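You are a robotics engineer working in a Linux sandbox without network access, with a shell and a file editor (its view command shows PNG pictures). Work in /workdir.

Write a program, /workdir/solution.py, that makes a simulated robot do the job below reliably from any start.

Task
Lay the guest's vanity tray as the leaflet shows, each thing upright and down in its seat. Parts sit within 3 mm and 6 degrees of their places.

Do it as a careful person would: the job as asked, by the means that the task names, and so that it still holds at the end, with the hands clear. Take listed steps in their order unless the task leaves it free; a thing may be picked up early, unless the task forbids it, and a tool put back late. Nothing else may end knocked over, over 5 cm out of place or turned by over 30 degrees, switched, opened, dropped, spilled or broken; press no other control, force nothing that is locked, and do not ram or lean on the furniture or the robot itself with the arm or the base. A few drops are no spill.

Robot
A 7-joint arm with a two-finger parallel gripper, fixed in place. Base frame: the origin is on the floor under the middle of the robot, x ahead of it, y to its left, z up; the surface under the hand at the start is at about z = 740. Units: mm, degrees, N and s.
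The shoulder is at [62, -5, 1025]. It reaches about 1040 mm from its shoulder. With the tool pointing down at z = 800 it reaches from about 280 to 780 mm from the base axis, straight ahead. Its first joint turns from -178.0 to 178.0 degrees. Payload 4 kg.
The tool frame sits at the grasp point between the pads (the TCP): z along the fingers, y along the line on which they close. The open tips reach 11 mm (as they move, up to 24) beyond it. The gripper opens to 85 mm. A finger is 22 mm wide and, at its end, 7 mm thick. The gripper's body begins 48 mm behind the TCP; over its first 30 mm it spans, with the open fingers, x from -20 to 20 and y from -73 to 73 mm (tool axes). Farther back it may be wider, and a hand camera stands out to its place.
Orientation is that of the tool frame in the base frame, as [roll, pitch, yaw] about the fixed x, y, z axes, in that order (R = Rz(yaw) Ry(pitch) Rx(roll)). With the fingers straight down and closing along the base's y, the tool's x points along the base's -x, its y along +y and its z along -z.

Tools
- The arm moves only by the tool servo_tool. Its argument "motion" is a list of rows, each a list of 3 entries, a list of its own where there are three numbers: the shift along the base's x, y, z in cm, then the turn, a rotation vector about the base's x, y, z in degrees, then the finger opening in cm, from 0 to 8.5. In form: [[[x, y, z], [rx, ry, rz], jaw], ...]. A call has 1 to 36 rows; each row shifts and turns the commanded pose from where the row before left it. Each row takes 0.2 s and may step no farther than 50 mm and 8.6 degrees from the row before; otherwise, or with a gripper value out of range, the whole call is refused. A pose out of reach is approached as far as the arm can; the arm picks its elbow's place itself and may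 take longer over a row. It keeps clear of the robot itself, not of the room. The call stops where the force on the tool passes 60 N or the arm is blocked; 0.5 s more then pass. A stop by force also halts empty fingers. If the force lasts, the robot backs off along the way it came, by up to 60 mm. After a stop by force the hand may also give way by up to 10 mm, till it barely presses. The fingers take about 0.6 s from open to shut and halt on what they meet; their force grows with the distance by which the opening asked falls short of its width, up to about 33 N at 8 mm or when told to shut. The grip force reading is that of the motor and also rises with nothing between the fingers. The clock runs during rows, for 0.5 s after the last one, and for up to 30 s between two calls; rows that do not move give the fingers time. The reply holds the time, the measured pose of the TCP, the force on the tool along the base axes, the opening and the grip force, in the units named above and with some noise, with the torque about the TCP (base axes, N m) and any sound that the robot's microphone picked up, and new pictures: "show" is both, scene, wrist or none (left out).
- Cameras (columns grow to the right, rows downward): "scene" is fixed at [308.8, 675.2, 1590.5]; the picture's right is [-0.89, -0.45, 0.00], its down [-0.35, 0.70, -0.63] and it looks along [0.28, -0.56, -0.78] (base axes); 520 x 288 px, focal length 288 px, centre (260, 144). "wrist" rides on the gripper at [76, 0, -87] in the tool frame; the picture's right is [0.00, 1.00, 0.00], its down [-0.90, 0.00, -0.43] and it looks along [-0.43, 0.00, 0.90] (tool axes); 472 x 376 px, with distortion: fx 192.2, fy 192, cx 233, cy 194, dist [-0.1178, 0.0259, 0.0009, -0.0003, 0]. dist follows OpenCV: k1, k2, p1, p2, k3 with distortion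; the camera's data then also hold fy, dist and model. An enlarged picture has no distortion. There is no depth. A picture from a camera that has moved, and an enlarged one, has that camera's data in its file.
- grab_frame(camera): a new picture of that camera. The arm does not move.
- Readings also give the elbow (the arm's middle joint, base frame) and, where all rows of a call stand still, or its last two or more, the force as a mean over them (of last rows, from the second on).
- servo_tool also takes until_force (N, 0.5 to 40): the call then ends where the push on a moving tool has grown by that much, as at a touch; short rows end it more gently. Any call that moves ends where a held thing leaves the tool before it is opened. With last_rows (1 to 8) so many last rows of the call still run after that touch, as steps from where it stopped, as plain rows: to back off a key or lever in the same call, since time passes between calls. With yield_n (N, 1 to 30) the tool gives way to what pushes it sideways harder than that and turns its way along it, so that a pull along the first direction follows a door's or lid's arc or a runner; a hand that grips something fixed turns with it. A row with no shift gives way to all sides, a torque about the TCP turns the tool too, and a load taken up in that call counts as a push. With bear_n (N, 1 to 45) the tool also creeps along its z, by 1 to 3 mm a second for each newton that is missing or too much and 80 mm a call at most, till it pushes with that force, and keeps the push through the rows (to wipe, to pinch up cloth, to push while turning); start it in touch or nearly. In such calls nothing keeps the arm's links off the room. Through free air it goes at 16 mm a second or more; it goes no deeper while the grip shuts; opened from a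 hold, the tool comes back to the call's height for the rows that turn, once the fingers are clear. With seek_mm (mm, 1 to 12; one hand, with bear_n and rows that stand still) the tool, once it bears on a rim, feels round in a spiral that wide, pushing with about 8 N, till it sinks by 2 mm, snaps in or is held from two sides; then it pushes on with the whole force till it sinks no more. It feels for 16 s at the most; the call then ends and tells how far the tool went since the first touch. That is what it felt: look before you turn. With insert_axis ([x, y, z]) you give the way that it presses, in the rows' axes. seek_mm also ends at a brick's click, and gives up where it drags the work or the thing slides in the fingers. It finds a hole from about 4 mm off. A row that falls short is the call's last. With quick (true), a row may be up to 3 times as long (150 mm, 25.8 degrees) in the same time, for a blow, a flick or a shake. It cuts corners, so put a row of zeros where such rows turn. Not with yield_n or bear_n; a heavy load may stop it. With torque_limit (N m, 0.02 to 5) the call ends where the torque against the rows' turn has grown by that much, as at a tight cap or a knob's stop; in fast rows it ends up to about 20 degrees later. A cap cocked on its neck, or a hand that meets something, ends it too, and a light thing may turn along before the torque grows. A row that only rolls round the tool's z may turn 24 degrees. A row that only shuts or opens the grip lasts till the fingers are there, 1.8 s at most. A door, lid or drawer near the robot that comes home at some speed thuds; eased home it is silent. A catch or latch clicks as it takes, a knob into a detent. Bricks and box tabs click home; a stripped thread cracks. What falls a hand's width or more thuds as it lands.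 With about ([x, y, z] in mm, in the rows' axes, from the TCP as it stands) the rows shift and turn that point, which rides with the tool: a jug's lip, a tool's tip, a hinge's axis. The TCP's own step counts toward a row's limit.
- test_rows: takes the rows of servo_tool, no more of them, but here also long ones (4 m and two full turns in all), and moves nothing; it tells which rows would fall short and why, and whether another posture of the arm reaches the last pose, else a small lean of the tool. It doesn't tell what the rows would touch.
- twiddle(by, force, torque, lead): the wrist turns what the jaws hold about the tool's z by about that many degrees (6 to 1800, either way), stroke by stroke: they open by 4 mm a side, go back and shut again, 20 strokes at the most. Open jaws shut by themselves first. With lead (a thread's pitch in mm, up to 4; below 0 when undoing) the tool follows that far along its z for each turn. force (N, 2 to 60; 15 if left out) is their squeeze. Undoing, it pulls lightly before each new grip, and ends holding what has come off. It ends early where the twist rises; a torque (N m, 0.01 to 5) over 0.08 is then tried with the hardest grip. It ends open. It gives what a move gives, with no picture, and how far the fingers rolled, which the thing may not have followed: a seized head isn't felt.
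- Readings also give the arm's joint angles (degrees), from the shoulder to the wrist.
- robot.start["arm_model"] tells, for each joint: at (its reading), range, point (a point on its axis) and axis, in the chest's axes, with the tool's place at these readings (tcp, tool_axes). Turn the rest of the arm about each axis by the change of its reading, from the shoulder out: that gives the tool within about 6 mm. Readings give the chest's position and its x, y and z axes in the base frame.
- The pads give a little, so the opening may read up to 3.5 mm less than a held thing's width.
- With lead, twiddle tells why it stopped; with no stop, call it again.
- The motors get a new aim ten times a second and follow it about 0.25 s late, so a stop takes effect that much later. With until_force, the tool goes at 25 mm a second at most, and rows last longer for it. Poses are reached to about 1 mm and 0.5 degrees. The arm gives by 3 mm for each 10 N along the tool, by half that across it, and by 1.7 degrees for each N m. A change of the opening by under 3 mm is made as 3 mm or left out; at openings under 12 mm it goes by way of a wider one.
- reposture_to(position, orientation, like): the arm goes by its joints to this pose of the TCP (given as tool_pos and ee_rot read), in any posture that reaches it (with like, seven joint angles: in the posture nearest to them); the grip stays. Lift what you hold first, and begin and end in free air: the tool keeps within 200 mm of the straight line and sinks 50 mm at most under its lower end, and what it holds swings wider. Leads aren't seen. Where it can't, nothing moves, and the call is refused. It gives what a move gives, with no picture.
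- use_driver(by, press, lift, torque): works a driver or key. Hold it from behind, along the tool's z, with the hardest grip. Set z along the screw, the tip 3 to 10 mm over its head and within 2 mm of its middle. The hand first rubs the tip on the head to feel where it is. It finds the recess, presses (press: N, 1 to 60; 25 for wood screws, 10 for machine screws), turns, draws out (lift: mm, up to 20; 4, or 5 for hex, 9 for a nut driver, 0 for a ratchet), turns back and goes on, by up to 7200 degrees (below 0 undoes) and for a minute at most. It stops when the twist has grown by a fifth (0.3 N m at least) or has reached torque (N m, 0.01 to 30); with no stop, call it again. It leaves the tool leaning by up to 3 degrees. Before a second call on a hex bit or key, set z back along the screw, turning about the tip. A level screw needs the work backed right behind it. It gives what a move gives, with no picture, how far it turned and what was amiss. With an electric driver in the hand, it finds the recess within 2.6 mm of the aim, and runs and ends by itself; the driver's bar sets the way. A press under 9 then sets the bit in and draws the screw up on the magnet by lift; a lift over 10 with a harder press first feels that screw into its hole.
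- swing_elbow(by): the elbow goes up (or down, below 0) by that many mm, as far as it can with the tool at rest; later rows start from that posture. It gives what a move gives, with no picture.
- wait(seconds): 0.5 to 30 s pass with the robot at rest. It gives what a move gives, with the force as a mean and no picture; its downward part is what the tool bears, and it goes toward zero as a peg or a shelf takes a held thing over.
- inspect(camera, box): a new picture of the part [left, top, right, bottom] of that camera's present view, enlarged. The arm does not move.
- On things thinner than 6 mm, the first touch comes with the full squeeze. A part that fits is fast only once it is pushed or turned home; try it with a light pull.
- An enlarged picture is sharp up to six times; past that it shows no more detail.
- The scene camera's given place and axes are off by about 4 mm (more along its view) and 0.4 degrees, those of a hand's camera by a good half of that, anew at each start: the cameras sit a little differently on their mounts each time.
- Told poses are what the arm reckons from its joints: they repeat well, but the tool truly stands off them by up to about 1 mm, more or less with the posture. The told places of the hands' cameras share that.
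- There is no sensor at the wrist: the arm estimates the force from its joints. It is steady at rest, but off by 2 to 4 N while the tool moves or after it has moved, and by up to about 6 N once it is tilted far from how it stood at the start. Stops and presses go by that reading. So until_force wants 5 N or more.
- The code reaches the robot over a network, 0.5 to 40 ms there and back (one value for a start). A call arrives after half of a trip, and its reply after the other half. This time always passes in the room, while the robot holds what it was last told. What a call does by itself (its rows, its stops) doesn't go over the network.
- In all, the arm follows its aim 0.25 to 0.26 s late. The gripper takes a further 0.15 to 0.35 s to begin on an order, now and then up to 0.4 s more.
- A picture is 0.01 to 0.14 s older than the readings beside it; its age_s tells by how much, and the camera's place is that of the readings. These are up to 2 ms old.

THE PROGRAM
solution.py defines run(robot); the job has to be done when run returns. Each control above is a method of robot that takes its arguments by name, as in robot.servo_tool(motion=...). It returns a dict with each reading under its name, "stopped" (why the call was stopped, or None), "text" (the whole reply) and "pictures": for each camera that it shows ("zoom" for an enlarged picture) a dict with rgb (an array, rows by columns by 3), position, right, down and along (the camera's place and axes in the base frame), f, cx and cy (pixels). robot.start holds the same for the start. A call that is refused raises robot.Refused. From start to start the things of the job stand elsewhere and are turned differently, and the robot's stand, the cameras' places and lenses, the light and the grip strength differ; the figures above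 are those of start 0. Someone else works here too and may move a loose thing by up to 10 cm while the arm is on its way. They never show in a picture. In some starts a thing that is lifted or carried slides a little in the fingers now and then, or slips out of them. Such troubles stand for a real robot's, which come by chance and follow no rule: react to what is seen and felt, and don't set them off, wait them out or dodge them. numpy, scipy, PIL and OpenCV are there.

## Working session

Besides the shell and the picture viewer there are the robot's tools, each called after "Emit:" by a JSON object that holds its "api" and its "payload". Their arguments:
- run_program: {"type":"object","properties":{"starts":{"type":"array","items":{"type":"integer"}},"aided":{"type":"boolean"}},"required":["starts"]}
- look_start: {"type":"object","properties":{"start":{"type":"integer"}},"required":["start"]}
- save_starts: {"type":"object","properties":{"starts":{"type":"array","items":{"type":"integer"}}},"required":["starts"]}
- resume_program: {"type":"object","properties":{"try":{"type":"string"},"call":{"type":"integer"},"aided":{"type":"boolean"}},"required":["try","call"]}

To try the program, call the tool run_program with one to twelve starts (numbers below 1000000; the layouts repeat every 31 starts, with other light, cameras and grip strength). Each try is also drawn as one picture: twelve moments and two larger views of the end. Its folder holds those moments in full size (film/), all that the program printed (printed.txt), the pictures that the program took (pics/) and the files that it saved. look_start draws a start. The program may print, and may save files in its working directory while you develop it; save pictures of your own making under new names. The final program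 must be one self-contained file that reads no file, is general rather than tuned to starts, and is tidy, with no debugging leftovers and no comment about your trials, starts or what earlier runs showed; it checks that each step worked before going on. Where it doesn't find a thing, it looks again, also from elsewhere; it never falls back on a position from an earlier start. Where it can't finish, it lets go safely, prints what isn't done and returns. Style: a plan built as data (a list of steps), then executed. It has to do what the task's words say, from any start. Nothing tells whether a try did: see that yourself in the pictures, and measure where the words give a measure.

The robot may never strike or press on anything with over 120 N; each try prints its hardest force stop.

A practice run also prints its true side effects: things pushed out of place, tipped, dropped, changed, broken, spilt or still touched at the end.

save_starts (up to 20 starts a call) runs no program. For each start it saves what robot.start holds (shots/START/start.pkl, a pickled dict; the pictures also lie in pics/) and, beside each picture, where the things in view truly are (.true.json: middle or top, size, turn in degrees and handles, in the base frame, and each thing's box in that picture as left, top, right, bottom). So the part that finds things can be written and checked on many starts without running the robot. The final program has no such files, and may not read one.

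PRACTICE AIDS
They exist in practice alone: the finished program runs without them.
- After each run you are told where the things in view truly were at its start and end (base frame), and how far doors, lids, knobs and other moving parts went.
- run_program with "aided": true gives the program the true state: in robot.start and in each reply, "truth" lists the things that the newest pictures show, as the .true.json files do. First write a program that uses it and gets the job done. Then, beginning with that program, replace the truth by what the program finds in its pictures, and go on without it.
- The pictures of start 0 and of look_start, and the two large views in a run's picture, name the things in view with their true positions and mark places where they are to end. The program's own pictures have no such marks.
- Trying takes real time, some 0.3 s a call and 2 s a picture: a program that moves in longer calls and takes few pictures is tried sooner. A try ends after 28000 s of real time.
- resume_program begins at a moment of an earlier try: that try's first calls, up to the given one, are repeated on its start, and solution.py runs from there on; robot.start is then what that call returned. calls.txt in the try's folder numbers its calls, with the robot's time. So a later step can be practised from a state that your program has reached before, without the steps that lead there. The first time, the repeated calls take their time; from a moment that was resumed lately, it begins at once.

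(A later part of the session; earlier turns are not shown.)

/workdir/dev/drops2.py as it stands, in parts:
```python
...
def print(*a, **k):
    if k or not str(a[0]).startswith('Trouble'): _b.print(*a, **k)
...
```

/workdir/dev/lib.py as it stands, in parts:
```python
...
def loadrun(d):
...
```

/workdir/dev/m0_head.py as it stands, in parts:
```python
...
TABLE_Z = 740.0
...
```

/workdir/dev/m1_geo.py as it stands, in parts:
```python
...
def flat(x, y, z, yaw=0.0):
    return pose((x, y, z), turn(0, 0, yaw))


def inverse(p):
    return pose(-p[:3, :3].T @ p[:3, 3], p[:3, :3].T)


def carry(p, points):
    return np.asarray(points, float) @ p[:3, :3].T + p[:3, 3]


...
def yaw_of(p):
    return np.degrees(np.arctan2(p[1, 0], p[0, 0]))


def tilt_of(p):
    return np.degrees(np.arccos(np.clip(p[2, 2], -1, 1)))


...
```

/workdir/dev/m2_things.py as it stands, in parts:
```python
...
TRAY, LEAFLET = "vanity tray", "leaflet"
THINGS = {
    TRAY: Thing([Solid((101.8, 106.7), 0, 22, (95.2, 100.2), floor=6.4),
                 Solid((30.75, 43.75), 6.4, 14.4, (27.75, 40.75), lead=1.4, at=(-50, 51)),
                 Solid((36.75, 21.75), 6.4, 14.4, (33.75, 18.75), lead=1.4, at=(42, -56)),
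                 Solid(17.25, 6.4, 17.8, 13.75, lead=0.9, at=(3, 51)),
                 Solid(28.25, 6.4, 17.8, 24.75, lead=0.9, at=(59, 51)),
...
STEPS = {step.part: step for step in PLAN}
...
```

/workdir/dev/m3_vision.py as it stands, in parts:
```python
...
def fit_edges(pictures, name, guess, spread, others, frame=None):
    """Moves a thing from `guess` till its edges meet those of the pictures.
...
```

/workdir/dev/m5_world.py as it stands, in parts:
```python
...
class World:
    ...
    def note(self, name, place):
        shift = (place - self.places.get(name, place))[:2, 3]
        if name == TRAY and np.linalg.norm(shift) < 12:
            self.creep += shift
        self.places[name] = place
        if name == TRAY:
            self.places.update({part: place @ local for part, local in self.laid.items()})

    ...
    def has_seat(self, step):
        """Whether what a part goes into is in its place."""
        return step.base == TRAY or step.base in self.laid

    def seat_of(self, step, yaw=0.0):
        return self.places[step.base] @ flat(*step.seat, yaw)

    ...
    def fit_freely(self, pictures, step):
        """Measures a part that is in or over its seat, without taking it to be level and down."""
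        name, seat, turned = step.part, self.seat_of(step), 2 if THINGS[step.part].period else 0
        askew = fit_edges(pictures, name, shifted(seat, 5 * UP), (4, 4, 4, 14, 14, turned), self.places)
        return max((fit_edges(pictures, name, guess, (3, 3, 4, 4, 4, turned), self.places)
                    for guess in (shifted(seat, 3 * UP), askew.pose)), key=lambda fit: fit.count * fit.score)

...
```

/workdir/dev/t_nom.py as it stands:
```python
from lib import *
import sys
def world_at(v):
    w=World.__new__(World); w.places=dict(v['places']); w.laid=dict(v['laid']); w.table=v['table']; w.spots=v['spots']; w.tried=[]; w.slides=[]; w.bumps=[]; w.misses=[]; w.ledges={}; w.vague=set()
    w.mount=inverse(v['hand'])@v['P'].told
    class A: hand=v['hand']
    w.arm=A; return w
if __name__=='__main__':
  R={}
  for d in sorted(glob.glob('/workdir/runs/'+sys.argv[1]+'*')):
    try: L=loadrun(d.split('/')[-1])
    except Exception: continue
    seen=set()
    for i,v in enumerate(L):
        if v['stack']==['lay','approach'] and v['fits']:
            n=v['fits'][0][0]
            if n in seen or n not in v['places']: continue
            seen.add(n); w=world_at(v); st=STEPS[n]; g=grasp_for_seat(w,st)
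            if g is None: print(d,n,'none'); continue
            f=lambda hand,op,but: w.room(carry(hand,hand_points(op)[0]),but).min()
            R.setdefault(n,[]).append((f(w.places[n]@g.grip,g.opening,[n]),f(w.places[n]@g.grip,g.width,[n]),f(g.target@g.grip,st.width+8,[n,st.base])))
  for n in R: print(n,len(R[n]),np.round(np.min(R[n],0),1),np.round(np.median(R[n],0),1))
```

```bash
cd /workdir/dev; grep "fit pumice\|NOTE" ../runs/068_start191/dbg.txt | head -16 | cut -c1-140; echo; grep "fit pumice" ../runs/068_start191/dbg.txt | tail -3 | cut -c1-140
```

```text
      fit pumice stone (0.4, 0.4, 0, 0, 0, 1) q=0.75/0.44 [562.3, 46.6, 746.0] yaw -74.2 tilt 0.0 by [-0.3, -0.1, 0.0]
      fit pumice stone (4, 4, 4, 14, 14, 2) q=0.74/0.53 [564.3, 49.0, 749.2] yaw -74.8 tilt 3.3 by [1.6, 2.3, -1.8]
      fit pumice stone (3, 3, 4, 4, 4, 2) q=0.73/0.52 [564.1, 48.9, 749.2] yaw -74.8 tilt 2.6 by [1.4, 2.3, 0.2]
      fit pumice stone (3, 3, 4, 4, 4, 2) q=0.73/0.53 [564.3, 49.0, 749.2] yaw -74.8 tilt 3.3 by [-0.0, 0.0, -0.0]
   NOTE seated false pumice stone
      fit pumice stone (0.4, 0.4, 0, 0, 0, 1) q=0.76/0.47 [562.2, 46.3, 746.0] yaw -74.2 tilt 0.0 by [-0.3, -0.2, 0.0]
      fit pumice stone (4, 4, 4, 14, 14, 2) q=0.75/0.55 [564.1, 49.0, 749.2] yaw -74.9 tilt 3.9 by [1.6, 2.4, -1.8]
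      fit pumice stone (3, 3, 4, 4, 4, 2) q=0.74/0.54 [563.9, 48.9, 749.1] yaw -74.9 tilt 3.3 by [1.4, 2.4, 0.1]
      fit pumice stone (3, 3, 4, 4, 4, 2) q=0.75/0.55 [564.0, 49.0, 749.1] yaw -74.9 tilt 3.9 by [-0.0, -0.0, -0.0]
   NOTE seated false pumice stone
      fit pumice stone (0.4, 0.4, 0, 0, 0, 1) q=0.77/0.47 [562.3, 46.3, 746.0] yaw -74.3 tilt 0.0 by [-0.3, -0.2, 0.0]
      fit pumice stone (4, 4, 4, 14, 14, 2) q=0.74/0.54 [564.1, 48.8, 749.2] yaw -74.9 tilt 3.5 by [1.5, 2.3, -1.8]
      fit pumice stone (3, 3, 4, 4, 4, 2) q=0.73/0.53 [563.8, 48.7, 749.0] yaw -75.0 tilt 2.4 by [1.2, 2.2, -0.0]
      fit pumice stone (3, 3, 4, 4, 4, 2) q=0.74/0.54 [564.1, 48.8, 749.2] yaw -75.0 tilt 3.5 by [-0.0, 0.0, -0.0]
      fit pumice stone (5, 5, 3, 0, 0, 8) q=0.53/0.32 [562.0, 46.5, 745.1] yaw 106.0 tilt 0.0 by [-0.3, 0.1, 1.1]
      fit pumice stone (5, 5, 3, 0, 0, 8) q=0.32/0.19 [551.2, 41.4, 760.1] yaw 106.6 tilt 90.0 by [2.0, 1.7, -1.9]

      fit pumice stone (3, 3, 5, 9, 9, 9) q=0.52/0.31 [552.2, 42.5, 755.6] yaw 105.9 tilt 61.8 by [2.0, -0.2, -1.9]
      fit pumice stone (3, 3, 5, 9, 9, 9) q=0.52/0.31 [575.6, 49.3, 768.7] yaw 105.9 tilt 118.2 by [-0.2, -0.2, 3.4]
      fit pumice stone (3, 3, 3, 6, 6, 3) q=0.62/0.37 [567.7, 47.8, 745.5] yaw -74.3 tilt 25.6 by [0.1, -0.0, -0.1]
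```

```bash
cd /workdir/dev; cat > t_sd.py <<'E'
from t_nom import *
out=[]
for pat in sys.argv[2:]:
 for d in sorted(glob.glob('/workdir/runs/'+pat+'*/log.pkl')):
    try: L=loadrun(d.split('/')[-2])
    except Exception: continue
    i=0
    while i<len(L)-2:
        V=L[i:i+3]
        if not all(v.get('stack',[''])[-1:]==['review'] for v in V) or 'table' not in V[0]: i+=1; continue
        i+=3; names={f[0] for f in V[0]['fits']}-{TRAY}
        if len(names)>3 and 'pumice stone' in names: names={'pumice stone'}
        elif len(names)>3: continue
        T={n:t for v in V for n,t in v['T'].items()}
        if TRAY not in T: continue
        w=world_at(V[2]); P=[v['P'] for v in V]
        fits=[fit_edges([p],TRAY,w.places[TRAY],(3,3,.7,.15,.15,1),w.places) for p in P]
        tray=np.mean([f.pose for f in fits],0); w.creep=np.zeros(2); w.note(TRAY,flat(*tray[:2,3],TABLE_Z,yaw_of(tray)))
        for p,f in zip(P,fits): p.told=w.places[TRAY]@inverse(f.pose)@p.told
        for n in names:
            st=STEPS[n]
            if n not in T or st.tight or not w.has_seat(st): continue
            seat=w.seat_of(st); th=THINGS[n]; tr=np.array(T[n]['centre'])-carry(seat,th.middle)
            if np.hypot(*tr[:2])>15: continue
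            snug=fit_edges(P,n,seat,(st.play/2,st.play/2,0,0,0,1 if th.period else 0),w.places); free=w.fit_freely(P,st)
            out.append((d[14:-8],i,n,tr,T[n]['tilt'],snug.count,snug.score,snug.quality,free.count,free.score,free.quality,carry(free.pose-seat,th.middle),tilt_of(free.pose)))
pickle.dump(out,open(sys.argv[1],'wb'))
E
(timeout 570 python3 t_sd.py /tmp/sd1.pkl 068 064 063 060 057 050 049 048 &  timeout 570 python3 t_sd.py /tmp/sd2.pkl 045 044 043 035 030 059 058; wait); python3 - <<'E'
import pickle,numpy as np
R=[r for f in (1,2) for r in pickle.load(open(f'/tmp/sd{f}.pkl','rb'))]; print(len(R))
for r in R:
    d,i,n,tr,tilt,sc,ss,sq,fc,fs,fq,off,ft=r; ratio=fc*fs/max(sc*ss,1e-6); bad=tr[2]>2 or 4<tilt<176
    if bad or (off[2]>2 and ratio>1.15): print(d[:3]+d[9:],i,n.split()[1][:5],'RAISED' if bad else 'seated','dz%.0f t%d'%(tr[2],tilt),'| ratio %.2f score %.2f->%.2f q %.2f->%.2f'%(ratio,ss,fs,sq,fq),'off',np.round(off,1),'t%.0f'%ft)
E
```

```text
825
068191 3 stone seated dz0 t0 | ratio 1.54 score 0.44->0.53 q 0.75->0.73 off [0.9 1.9 3.2] t3
068191 6 stone seated dz0 t0 | ratio 1.51 score 0.47->0.55 q 0.76->0.75 off [0.8 1.9 3.1] t4
068191 9 stone seated dz0 t0 | ratio 1.47 score 0.47->0.54 q 0.77->0.74 off [0.9 1.8 3.1] t3
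064174 124 stone seated dz0 t0 | ratio 1.53 score 0.47->0.59 q 0.73->0.77 off [2.  1.9 3. ] t1
064174 136 stone seated dz0 t0 | ratio 1.32 score 0.49->0.57 q 0.81->0.76 off [2.  1.8 3. ] t1
064174 170 stone seated dz0 t0 | ratio 1.30 score 0.49->0.54 q 0.71->0.73 off [1.9 1.7 3.1] t1
064177 120 stone RAISED dz7 t20 | ratio 8.06 score 0.06->0.30 q 0.09->0.46 off [ 1.8 -5.9  6. ] t2
064177 137 stone seated dz0 t0 | ratio 1.25 score 0.45->0.48 q 0.77->0.75 off [1.6 1.6 2.7] t2
064177 145 stone seated dz0 t0 | ratio 1.35 score 0.40->0.47 q 0.72->0.73 off [1.6 1.6 2.8] t1
064177 163 stone seated dz0 t0 | ratio 1.29 score 0.42->0.48 q 0.75->0.74 off [1.7 1.5 2.9] t2
064180 162 stone RAISED dz5 t9 | ratio 3.39 score 0.11->0.26 q 0.21->0.43 off [1.6 0.5 5.8] t16
064180 179 stone seated dz0 t0 | ratio 1.46 score 0.37->0.41 q 0.68->0.71 off [2.1 1.6 4. ] t4
064180 187 stone seated dz0 t0 | ratio 1.61 score 0.37->0.42 q 0.71->0.71 off [2.1 1.6 4.7] t5
064180 233 stone seated dz0 t0 | ratio 1.40 score 0.42->0.46 q 0.73->0.78 off [1.9 1.4 3.7] t3
064183 112 stone seated dz0 t0 | ratio 1.49 score 0.45->0.53 q 0.75->0.76 off [1.5 1.5 3.2] t2
064183 120 stone seated dz0 t0 | ratio 1.82 score 0.18->0.19 q 0.28->0.31 off [6.4 1.8 4.2] t8
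064183 142 stone seated dz0 t0 | ratio 1.21 score 0.47->0.51 q 0.76->0.72 off [1.3 1.2 2.3] t2
064183 291 stone seated dz0 t0 | ratio 1.33 score 0.44->0.50 q 0.74->0.78 off [1.5 1.5 3. ] t2
057163 87 stone seated dz0 t0 | ratio 1.33 score 0.58->0.63 q 0.81->0.80 off [1.3 1.5 2.7] t3
057163 95 stone seated dz0 t0 | ratio 1.34 score 0.55->0.64 q 0.75->0.79 off [1.4 1.7 3.1] t3
04914 38 strip RAISED dz8 t175 | ratio 1.92 score 0.38->0.69 q 0.61->0.92 off [-0.5  0.6  8.5] t5
04820 77 stone seated dz0 t0 | ratio 1.58 score 0.47->0.58 q 0.77->0.78 off [1.  1.7 3.6] t4
04820 91 stone seated dz0 t0 | ratio 1.74 score 0.46->0.61 q 0.78->0.85 off [1.  1.4 3.8] t4
04825 85 stone seated dz0 t0 | ratio 1.32 score 0.52->0.54 q 0.77->0.80 off [1.9 1.9 3.3] t1
0483 14 strip RAISED dz9 t5 | ratio 3.91 score 0.15->0.55 q 0.26->0.83 off [0.5 6.5 8.3] t6
0483 33 strip RAISED dz8 t5 | ratio 1.79 score 0.31->0.53 q 0.57->0.80 off [ 0.6 -2.   7.8] t5
0489 74 stone seated dz0 t0 | ratio 1.48 score 0.59->0.70 q 0.85->0.89 off [2.1 1.3 2.2] t2
0489 84 stone seated dz0 t0 | ratio 1.44 score 0.62->0.71 q 0.86->0.92 off [2.  1.3 2.3] t3
045138 16 strip RAISED dz8 t5 | ratio 2.36 score 0.29->0.66 q 0.50->0.92 off [-0.9  3.2  8.2] t5
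045138 100 stone seated dz0 t0 | ratio 1.50 score 0.52->0.59 q 0.76->0.81 off [1.3 1.4 3.3] t5
045138 114 stone seated dz0 t0 | ratio 1.58 score 0.50->0.58 q 0.75->0.76 off [1.4 1.6 3.6] t4
045138 121 stone seated dz0 t0 | ratio 1.57 score 0.53->0.62 q 0.79->0.82 off [1.3 1.4 3.5] t4
04514 16 strip RAISED dz8 t6 | ratio 2.13 score 0.34->0.70 q 0.58->0.93 off [ 1.8 -0.9  9.4] t6
04514 44 rest RAISED dz4 t6 | ratio 2.06 score 0.36->0.68 q 0.57->0.91 off [-3.5  0.5  4.6] t6
04522 85 stone seated dz0 t0 | ratio 1.44 score 0.46->0.54 q 0.74->0.75 off [1.5 1.2 3. ] t2
04522 96 stone seated dz0 t0 | ratio 1.47 score 0.44->0.54 q 0.74->0.75 off [1.6 1.2 3.1] t2
04522 99 stone seated dz0 t0 | ratio 1.39 score 0.48->0.56 q 0.79->0.79 off [1.5 1.1 3. ] t2
04527 26 rest RAISED dz4 t6 | ratio 2.03 score 0.39->0.70 q 0.58->0.91 off [-2.8  0.2  4.4] t6
0453 16 strip RAISED dz8 t5 | ratio 1.82 score 0.31->0.54 q 0.57->0.83 off [ 0.8 -1.8  7.9] t5
04411 30 soap RAISED dz11 t20 | ratio 5.09 score 0.17->0.79 q 0.24->0.97 off [-8.   1.6 10.9] t20
044139 34 soap RAISED dz20 t0 | ratio 4.57 score 0.22->0.75 q 0.30->0.94 off [10.6 -7.  20. ] t0
0445 80 stone seated dz0 t0 | ratio 1.35 score 0.47->0.52 q 0.77->0.73 off [0.8 2.  3. ] t3
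0445 90 stone seated dz0 t0 | ratio 1.37 score 0.48->0.52 q 0.77->0.74 off [0.8 2.  3.1] t3
04452 87 stone seated dz0 t0 | ratio 1.69 score 0.43->0.58 q 0.67->0.77 off [1.5 1.7 3.5] t1
04452 104 stone seated dz0 t0 | ratio 1.60 score 0.44->0.55 q 0.66->0.77 off [1.6 2.  3.4] t2
04452 121 stone seated dz0 t0 | ratio 1.57 score 0.45->0.59 q 0.76->0.80 off [1.5 2.3 3.3] t1
04494 67 stone seated dz0 t0 | ratio 1.21 score 0.48->0.52 q 0.79->0.72 off [1.6 2.  2.6] t1
04311 141 jar seated dz0 t0 | ratio 1.19 score 0.23->0.27 q 0.35->0.45 off [ 0.1 -0.3  7.4] t0
04311 201 jar seated dz0 t0 | ratio 1.24 score 0.21->0.25 q 0.35->0.46 off [-0.2 -1.9  6.5] t4
04311 261 jar seated dz0 t0 | ratio 1.23 score 0.21->0.26 q 0.33->0.45 off [-0.2 -0.8  6.5] t1
04311 321 jar seated dz0 t0 | ratio 1.24 score 0.21->0.26 q 0.35->0.45 off [-0.  -1.9  6.3] t4
04311 381 jar seated dz0 t0 | ratio 1.21 score 0.22->0.26 q 0.35->0.46 off [-0.2 -0.8  6.5] t1
04311 441 jar seated dz0 t0 | ratio 1.21 score 0.22->0.25 q 0.35->0.44 off [-0.  -1.8  6.1] t4
0435 55 stone seated dz0 t0 | ratio 1.30 score 0.48->0.55 q 0.73->0.73 off [1.6 2.  2.6] t2
04352 58 stone seated dz0 t0 | ratio 1.33 score 0.46->0.54 q 0.66->0.75 off [2.2 1.6 3.1] t1
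04352 68 stone seated dz0 t0 | ratio 1.38 score 0.50->0.60 q 0.68->0.82 off [2.3 1.8 3.3] t1
04394 57 stone seated dz0 t0 | ratio 1.37 score 0.46->0.54 q 0.74->0.76 off [1.5 1.6 3.1] t2
04394 68 stone seated dz0 t0 | ratio 1.42 score 0.49->0.58 q 0.76->0.82 off [1.5 1.4 3.1] t2
035138 14 strip RAISED dz8 t5 | ratio 2.17 score 0.33->0.68 q 0.54->0.90 off [0.6 0.8 8.7] t5
03552 60 stone seated dz0 t0 | ratio 1.30 score 0.46->0.54 q 0.68->0.76 off [2.5 1.8 3.3] t2
03552 71 stone seated dz0 t0 | ratio 1.29 score 0.50->0.59 q 0.78->0.78 off [2.  1.7 2.7] t1
03594 66 stone seated dz0 t0 | ratio 1.20 score 0.51->0.55 q 0.76->0.81 off [2.2 1.2 3.1] t2
030125 60 stone seated dz0 t0 | ratio 1.24 score 0.48->0.53 q 0.73->0.73 off [2.1 2.1 2.7] t1
030125 70 stone seated dz0 t0 | ratio 1.24 score 0.51->0.57 q 0.77->0.74 off [1.8 1.9 2.3] t1
030129 61 stone seated dz0 t0 | ratio 1.23 score 0.52->0.56 q 0.80->0.74 off [1.3 2.  2.5] t2
030133 72 stone seated dz0 t0 | ratio 1.23 score 0.62->0.71 q 0.82->0.93 off [1.4 1.6 2.2] t3
030138 59 stone seated dz0 t0 | ratio 1.16 score 0.53->0.59 q 0.79->0.80 off [1.1 0.6 2.1] t1
030155 57 stone seated dz0 t0 | ratio 1.30 score 0.42->0.53 q 0.75->0.82 off [1.7 0.7 2.1] t0
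030155 67 stone seated dz0 t0 | ratio 1.35 score 0.43->0.56 q 0.79->0.82 off [1.8 0.7 2.3] t1
059161 164 soap seated dz0 t0 | ratio 1.67 score 0.48->0.37 q 0.54->0.44 off [-0.6  7.2  5.2] t6
059167 100 minia RAISED dz11 t1 | ratio 4.32 score 0.17->0.61 q 0.25->0.84 off [ 4.1  0.3 11. ] t1
059167 138 strip RAISED dz1 t5 | ratio 1.31 score 0.40->0.57 q 0.67->0.83 off [-0.9  1.1  1.1] t4
059167 174 strip RAISED dz1 t5 | ratio 1.53 score 0.38->0.58 q 0.63->0.81 off [-0.5  1.   1.5] t5
059167 186 strip RAISED dz1 t5 | ratio 1.55 score 0.37->0.57 q 0.61->0.82 off [-0.6  1.1  1.5] t5
059167 229 strip RAISED dz2 t5 | ratio 2.23 score 0.27->0.61 q 0.45->0.82 off [-0.5  1.   1.8] t6
059167 257 strip RAISED dz0 t5 | ratio 1.22 score 0.49->0.61 q 0.70->0.81 off [-0.2  0.8  0.3] t6
059167 289 strip RAISED dz1 t5 | ratio 1.98 score 0.27->0.55 q 0.41->0.79 off [-0.9  0.8  1.4] t4
059167 321 strip RAISED dz2 t5 | ratio 2.16 score 0.25->0.55 q 0.42->0.80 off [-1.   0.6  2.1] t5
```

```bash
cd /workdir/dev; ls; cat build.sh; grep -n "def seated" -A45 m5_world.py
```

```text
base0.py
build.sh
cal2.py
cal3.py
cal4.py
cal_parts.py
cal_tray.py
calib.py
chk.py
col.pkl
colstat.py
cyc.py
drops.py
drops2.py
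ed.py
geo.py
h185.py
h52a.py
h9.py
h9b.py
hloop.py
hooks.py
hrev.py
lib.py
m0_head.py
m1_geo.py
m2_things.py
m3_vision.py
m4_arm.py
m5_world.py
m6_job.py
mk52.py
mkres.py
old
rect.py
show.py
t1.py
t_52.py
t_aim.py
t_carry.py
t_cm.py
t_col.py
t_col2.py
t_crop.py
t_cup.py
t_drift.py
t_edge.py
t_end.py
t_fin.py
t_free.py
t_g.py
t_g2.py
t_grasp.py
t_held.py
t_help.py
t_hover.py
t_leaf.py
t_leaf2.py
t_leaf3.py
t_leaf4.py
t_lean.py
t_lean2.py
t_merit.py
t_ms.py
t_ng.py
t_nom.py
t_plan.py
t_press.py
t_pum.py
t_pum2.py
t_pum3.py
t_raise.py
t_raise2.py
t_rest.py
t_rev.py
t_room.py
t_rp.py
t_sd.py
t_seat.py
t_seat2.py
t_seat3.py
t_sight.py
t_soap.py
t_sp.py
t_stop.py
t_stop2.py
t_survey.py
t_tab.py
t_tone.py
t_tr2.py
t_tr3.py
t_tr4.py
t_trace.py
t_tray.py
t_tum.py
t_tum2.py
t_tum3.py
t_tum4.py
t_way.py
t_wide.py
t_z.py
cd /workdir/dev
cat m0_head.py m1_geo.py m2_things.py m3_vision.py m4_arm.py m5_world.py m6_job.py > ../solution.py
if [ "$1" != final ]; then cat hooks.py >> ../solution.py; fi
if [ "$1" = drops -o "$1" = drops2 ]; then cat $1.py >> ../solution.py; echo "_DROP.update($2)" >> ../solution.py; fi
python3 -m py_compile ../solution.py && wc -l ../solution.py
306:    def seated(self, pictures, step):
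307-        """Notes a part as laid if the pictures show it in its seat, and not rather above it."""
308-        name, thing = step.part, THINGS[step.part]
309-        if not self.has_seat(step):
310-            return False
311-        seat, turned = self.seat_of(step), 1 if thing.period else 0
312-        snug = fit_edges(pictures, name, seat, (step.play / 2, step.play / 2, 0, 0, 0, turned), self.places)
313-        free = self.fit_freely(pictures, step)
314-        match, sharp = colour_match(pictures, name, snug.pose, self.places), max(snug.quality, free.quality) > 0.5
315-        perched = step.base != TRAY and match > 0
316-        if match < WRONG_COLOUR or not (sharp or perched):
317-            self.places.pop(name, None)
318-            return False
319-        better = free.count * free.score > (1.0 if step.tight else 1.5) * snug.count * snug.score
320-        raised = better and carry(free.pose - seat, thing.middle)[2] > 2.5
321-        self.places[name] = free.pose if raised or snug.quality < 0.5 else snug.pose
322-        return sharp and self.accept(step)
323-
324-    def accept(self, step):
325-        """Notes a part as laid if its measured pose is that of its seat."""
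326-        if not self.has_seat(step):
327-            return False
328-        seat, thing = self.seat_of(step), THINGS[step.part]
329-        off = inverse(seat) @ self.places[step.part]
330-        x, y, z = carry(off, thing.middle) - thing.middle
331-        turned = abs(wrap(yaw_of(off), thing.period)) if thing.period else 0
332-        if np.hypot(x, y) > 2.2 or z > 2.2 or max(tilt_of(off), turned) > 5:
333-            return False
334-        self.places[step.part] = seat @ flat(*np.clip([x, y], -step.play, step.play), 0, yaw_of(off))
335-        self.laid[step.part] = inverse(self.places[TRAY]) @ self.places[step.part]
336-        self.vague.discard(step.part)
337-        return True
338-
339-
```

```bash
cd /workdir/dev; cat t_sd.py; wc -l m*.py; cat chk.py
```

```text
from t_nom import *
out=[]
for pat in sys.argv[2:]:
 for d in sorted(glob.glob('/workdir/runs/'+pat+'*/log.pkl')):
    try: L=loadrun(d.split('/')[-2])
    except Exception: continue
    i=0
    while i<len(L)-2:
        V=L[i:i+3]
        if not all(v.get('stack',[''])[-1:]==['review'] for v in V) or 'table' not in V[0]: i+=1; continue
        i+=3; names={f[0] for f in V[0]['fits']}-{TRAY}
        if len(names)>3 and 'pumice stone' in names: names={'pumice stone'}
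        elif len(names)>3: continue
        T={n:t for v in V for n,t in v['T'].items()}
        if TRAY not in T: continue
        w=world_at(V[2]); P=[v['P'] for v in V]
        fits=[fit_edges([p],TRAY,w.places[TRAY],(3,3,.7,.15,.15,1),w.places) for p in P]
        tray=np.mean([f.pose for f in fits],0); w.creep=np.zeros(2); w.note(TRAY,flat(*tray[:2,3],TABLE_Z,yaw_of(tray)))
        for p,f in zip(P,fits): p.told=w.places[TRAY]@inverse(f.pose)@p.told
        for n in names:
            st=STEPS[n]
            if n not in T or st.tight or not w.has_seat(st): continue
            seat=w.seat_of(st); th=THINGS[n]; tr=np.array(T[n]['centre'])-carry(seat,th.middle)
            if np.hypot(*tr[:2])>15: continue
            snug=fit_edges(P,n,seat,(st.play/2,st.play/2,0,0,0,1 if th.period else 0),w.places); free=w.fit_freely(P,st)
            out.append((d[14:-8],i,n,tr,T[n]['tilt'],snug.count,snug.score,snug.quality,free.count,free.score,free.quality,carry(free.pose-seat,th.middle),tilt_of(free.pose)))
pickle.dump(out,open(sys.argv[1],'wb'))
    25 m0_head.py
   174 m1_geo.py
   151 m2_things.py
   470 m3_vision.py
   168 m4_arm.py
   339 m5_world.py
   617 m6_job.py
    19 mk52.py
    18 mkres.py
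  1981 total
# reads lines: start, then x y z yaw of tray, strip, rest, soap, lotion, jar, stopper, pumice, cup (as reported)
import sys, numpy as np
S=[('strip',0,-7,764,1),('rest',-50,51,758,1),('soap',-50,51,766,1),('lotion',3,51,787,0),('jar',59,51,782,0),('stopper',59,51,825,0),('pumice',42,-56,760,1),('cup',-50,-56,788,0)]
for line in sys.stdin:
    if not line.strip(): continue
    g=[[float(v) for v in p.split()] for p in line.split('|')]; x,y,yaw=g[1]; c,s=np.cos(np.radians(yaw)),np.sin(np.radians(yaw)); out=[]; ok=True
    for (n,u,v,z,turned),p in zip(S,g[2:]):
        e=np.hypot(p[0]-x-c*u+s*v,p[1]-y-s*u-c*v); a=abs((p[3]-yaw+90)%180-90) if turned else 0
        ok&=e<=3 and a<=6 and abs(p[2]-z)<=1; out.append('%s %.1f/%d/%d'%(n,e,p[2]-z,a))
    print(int(g[0][0]),'OK ' if ok and len(out)==8 else 'BAD',' '.join(out))
```

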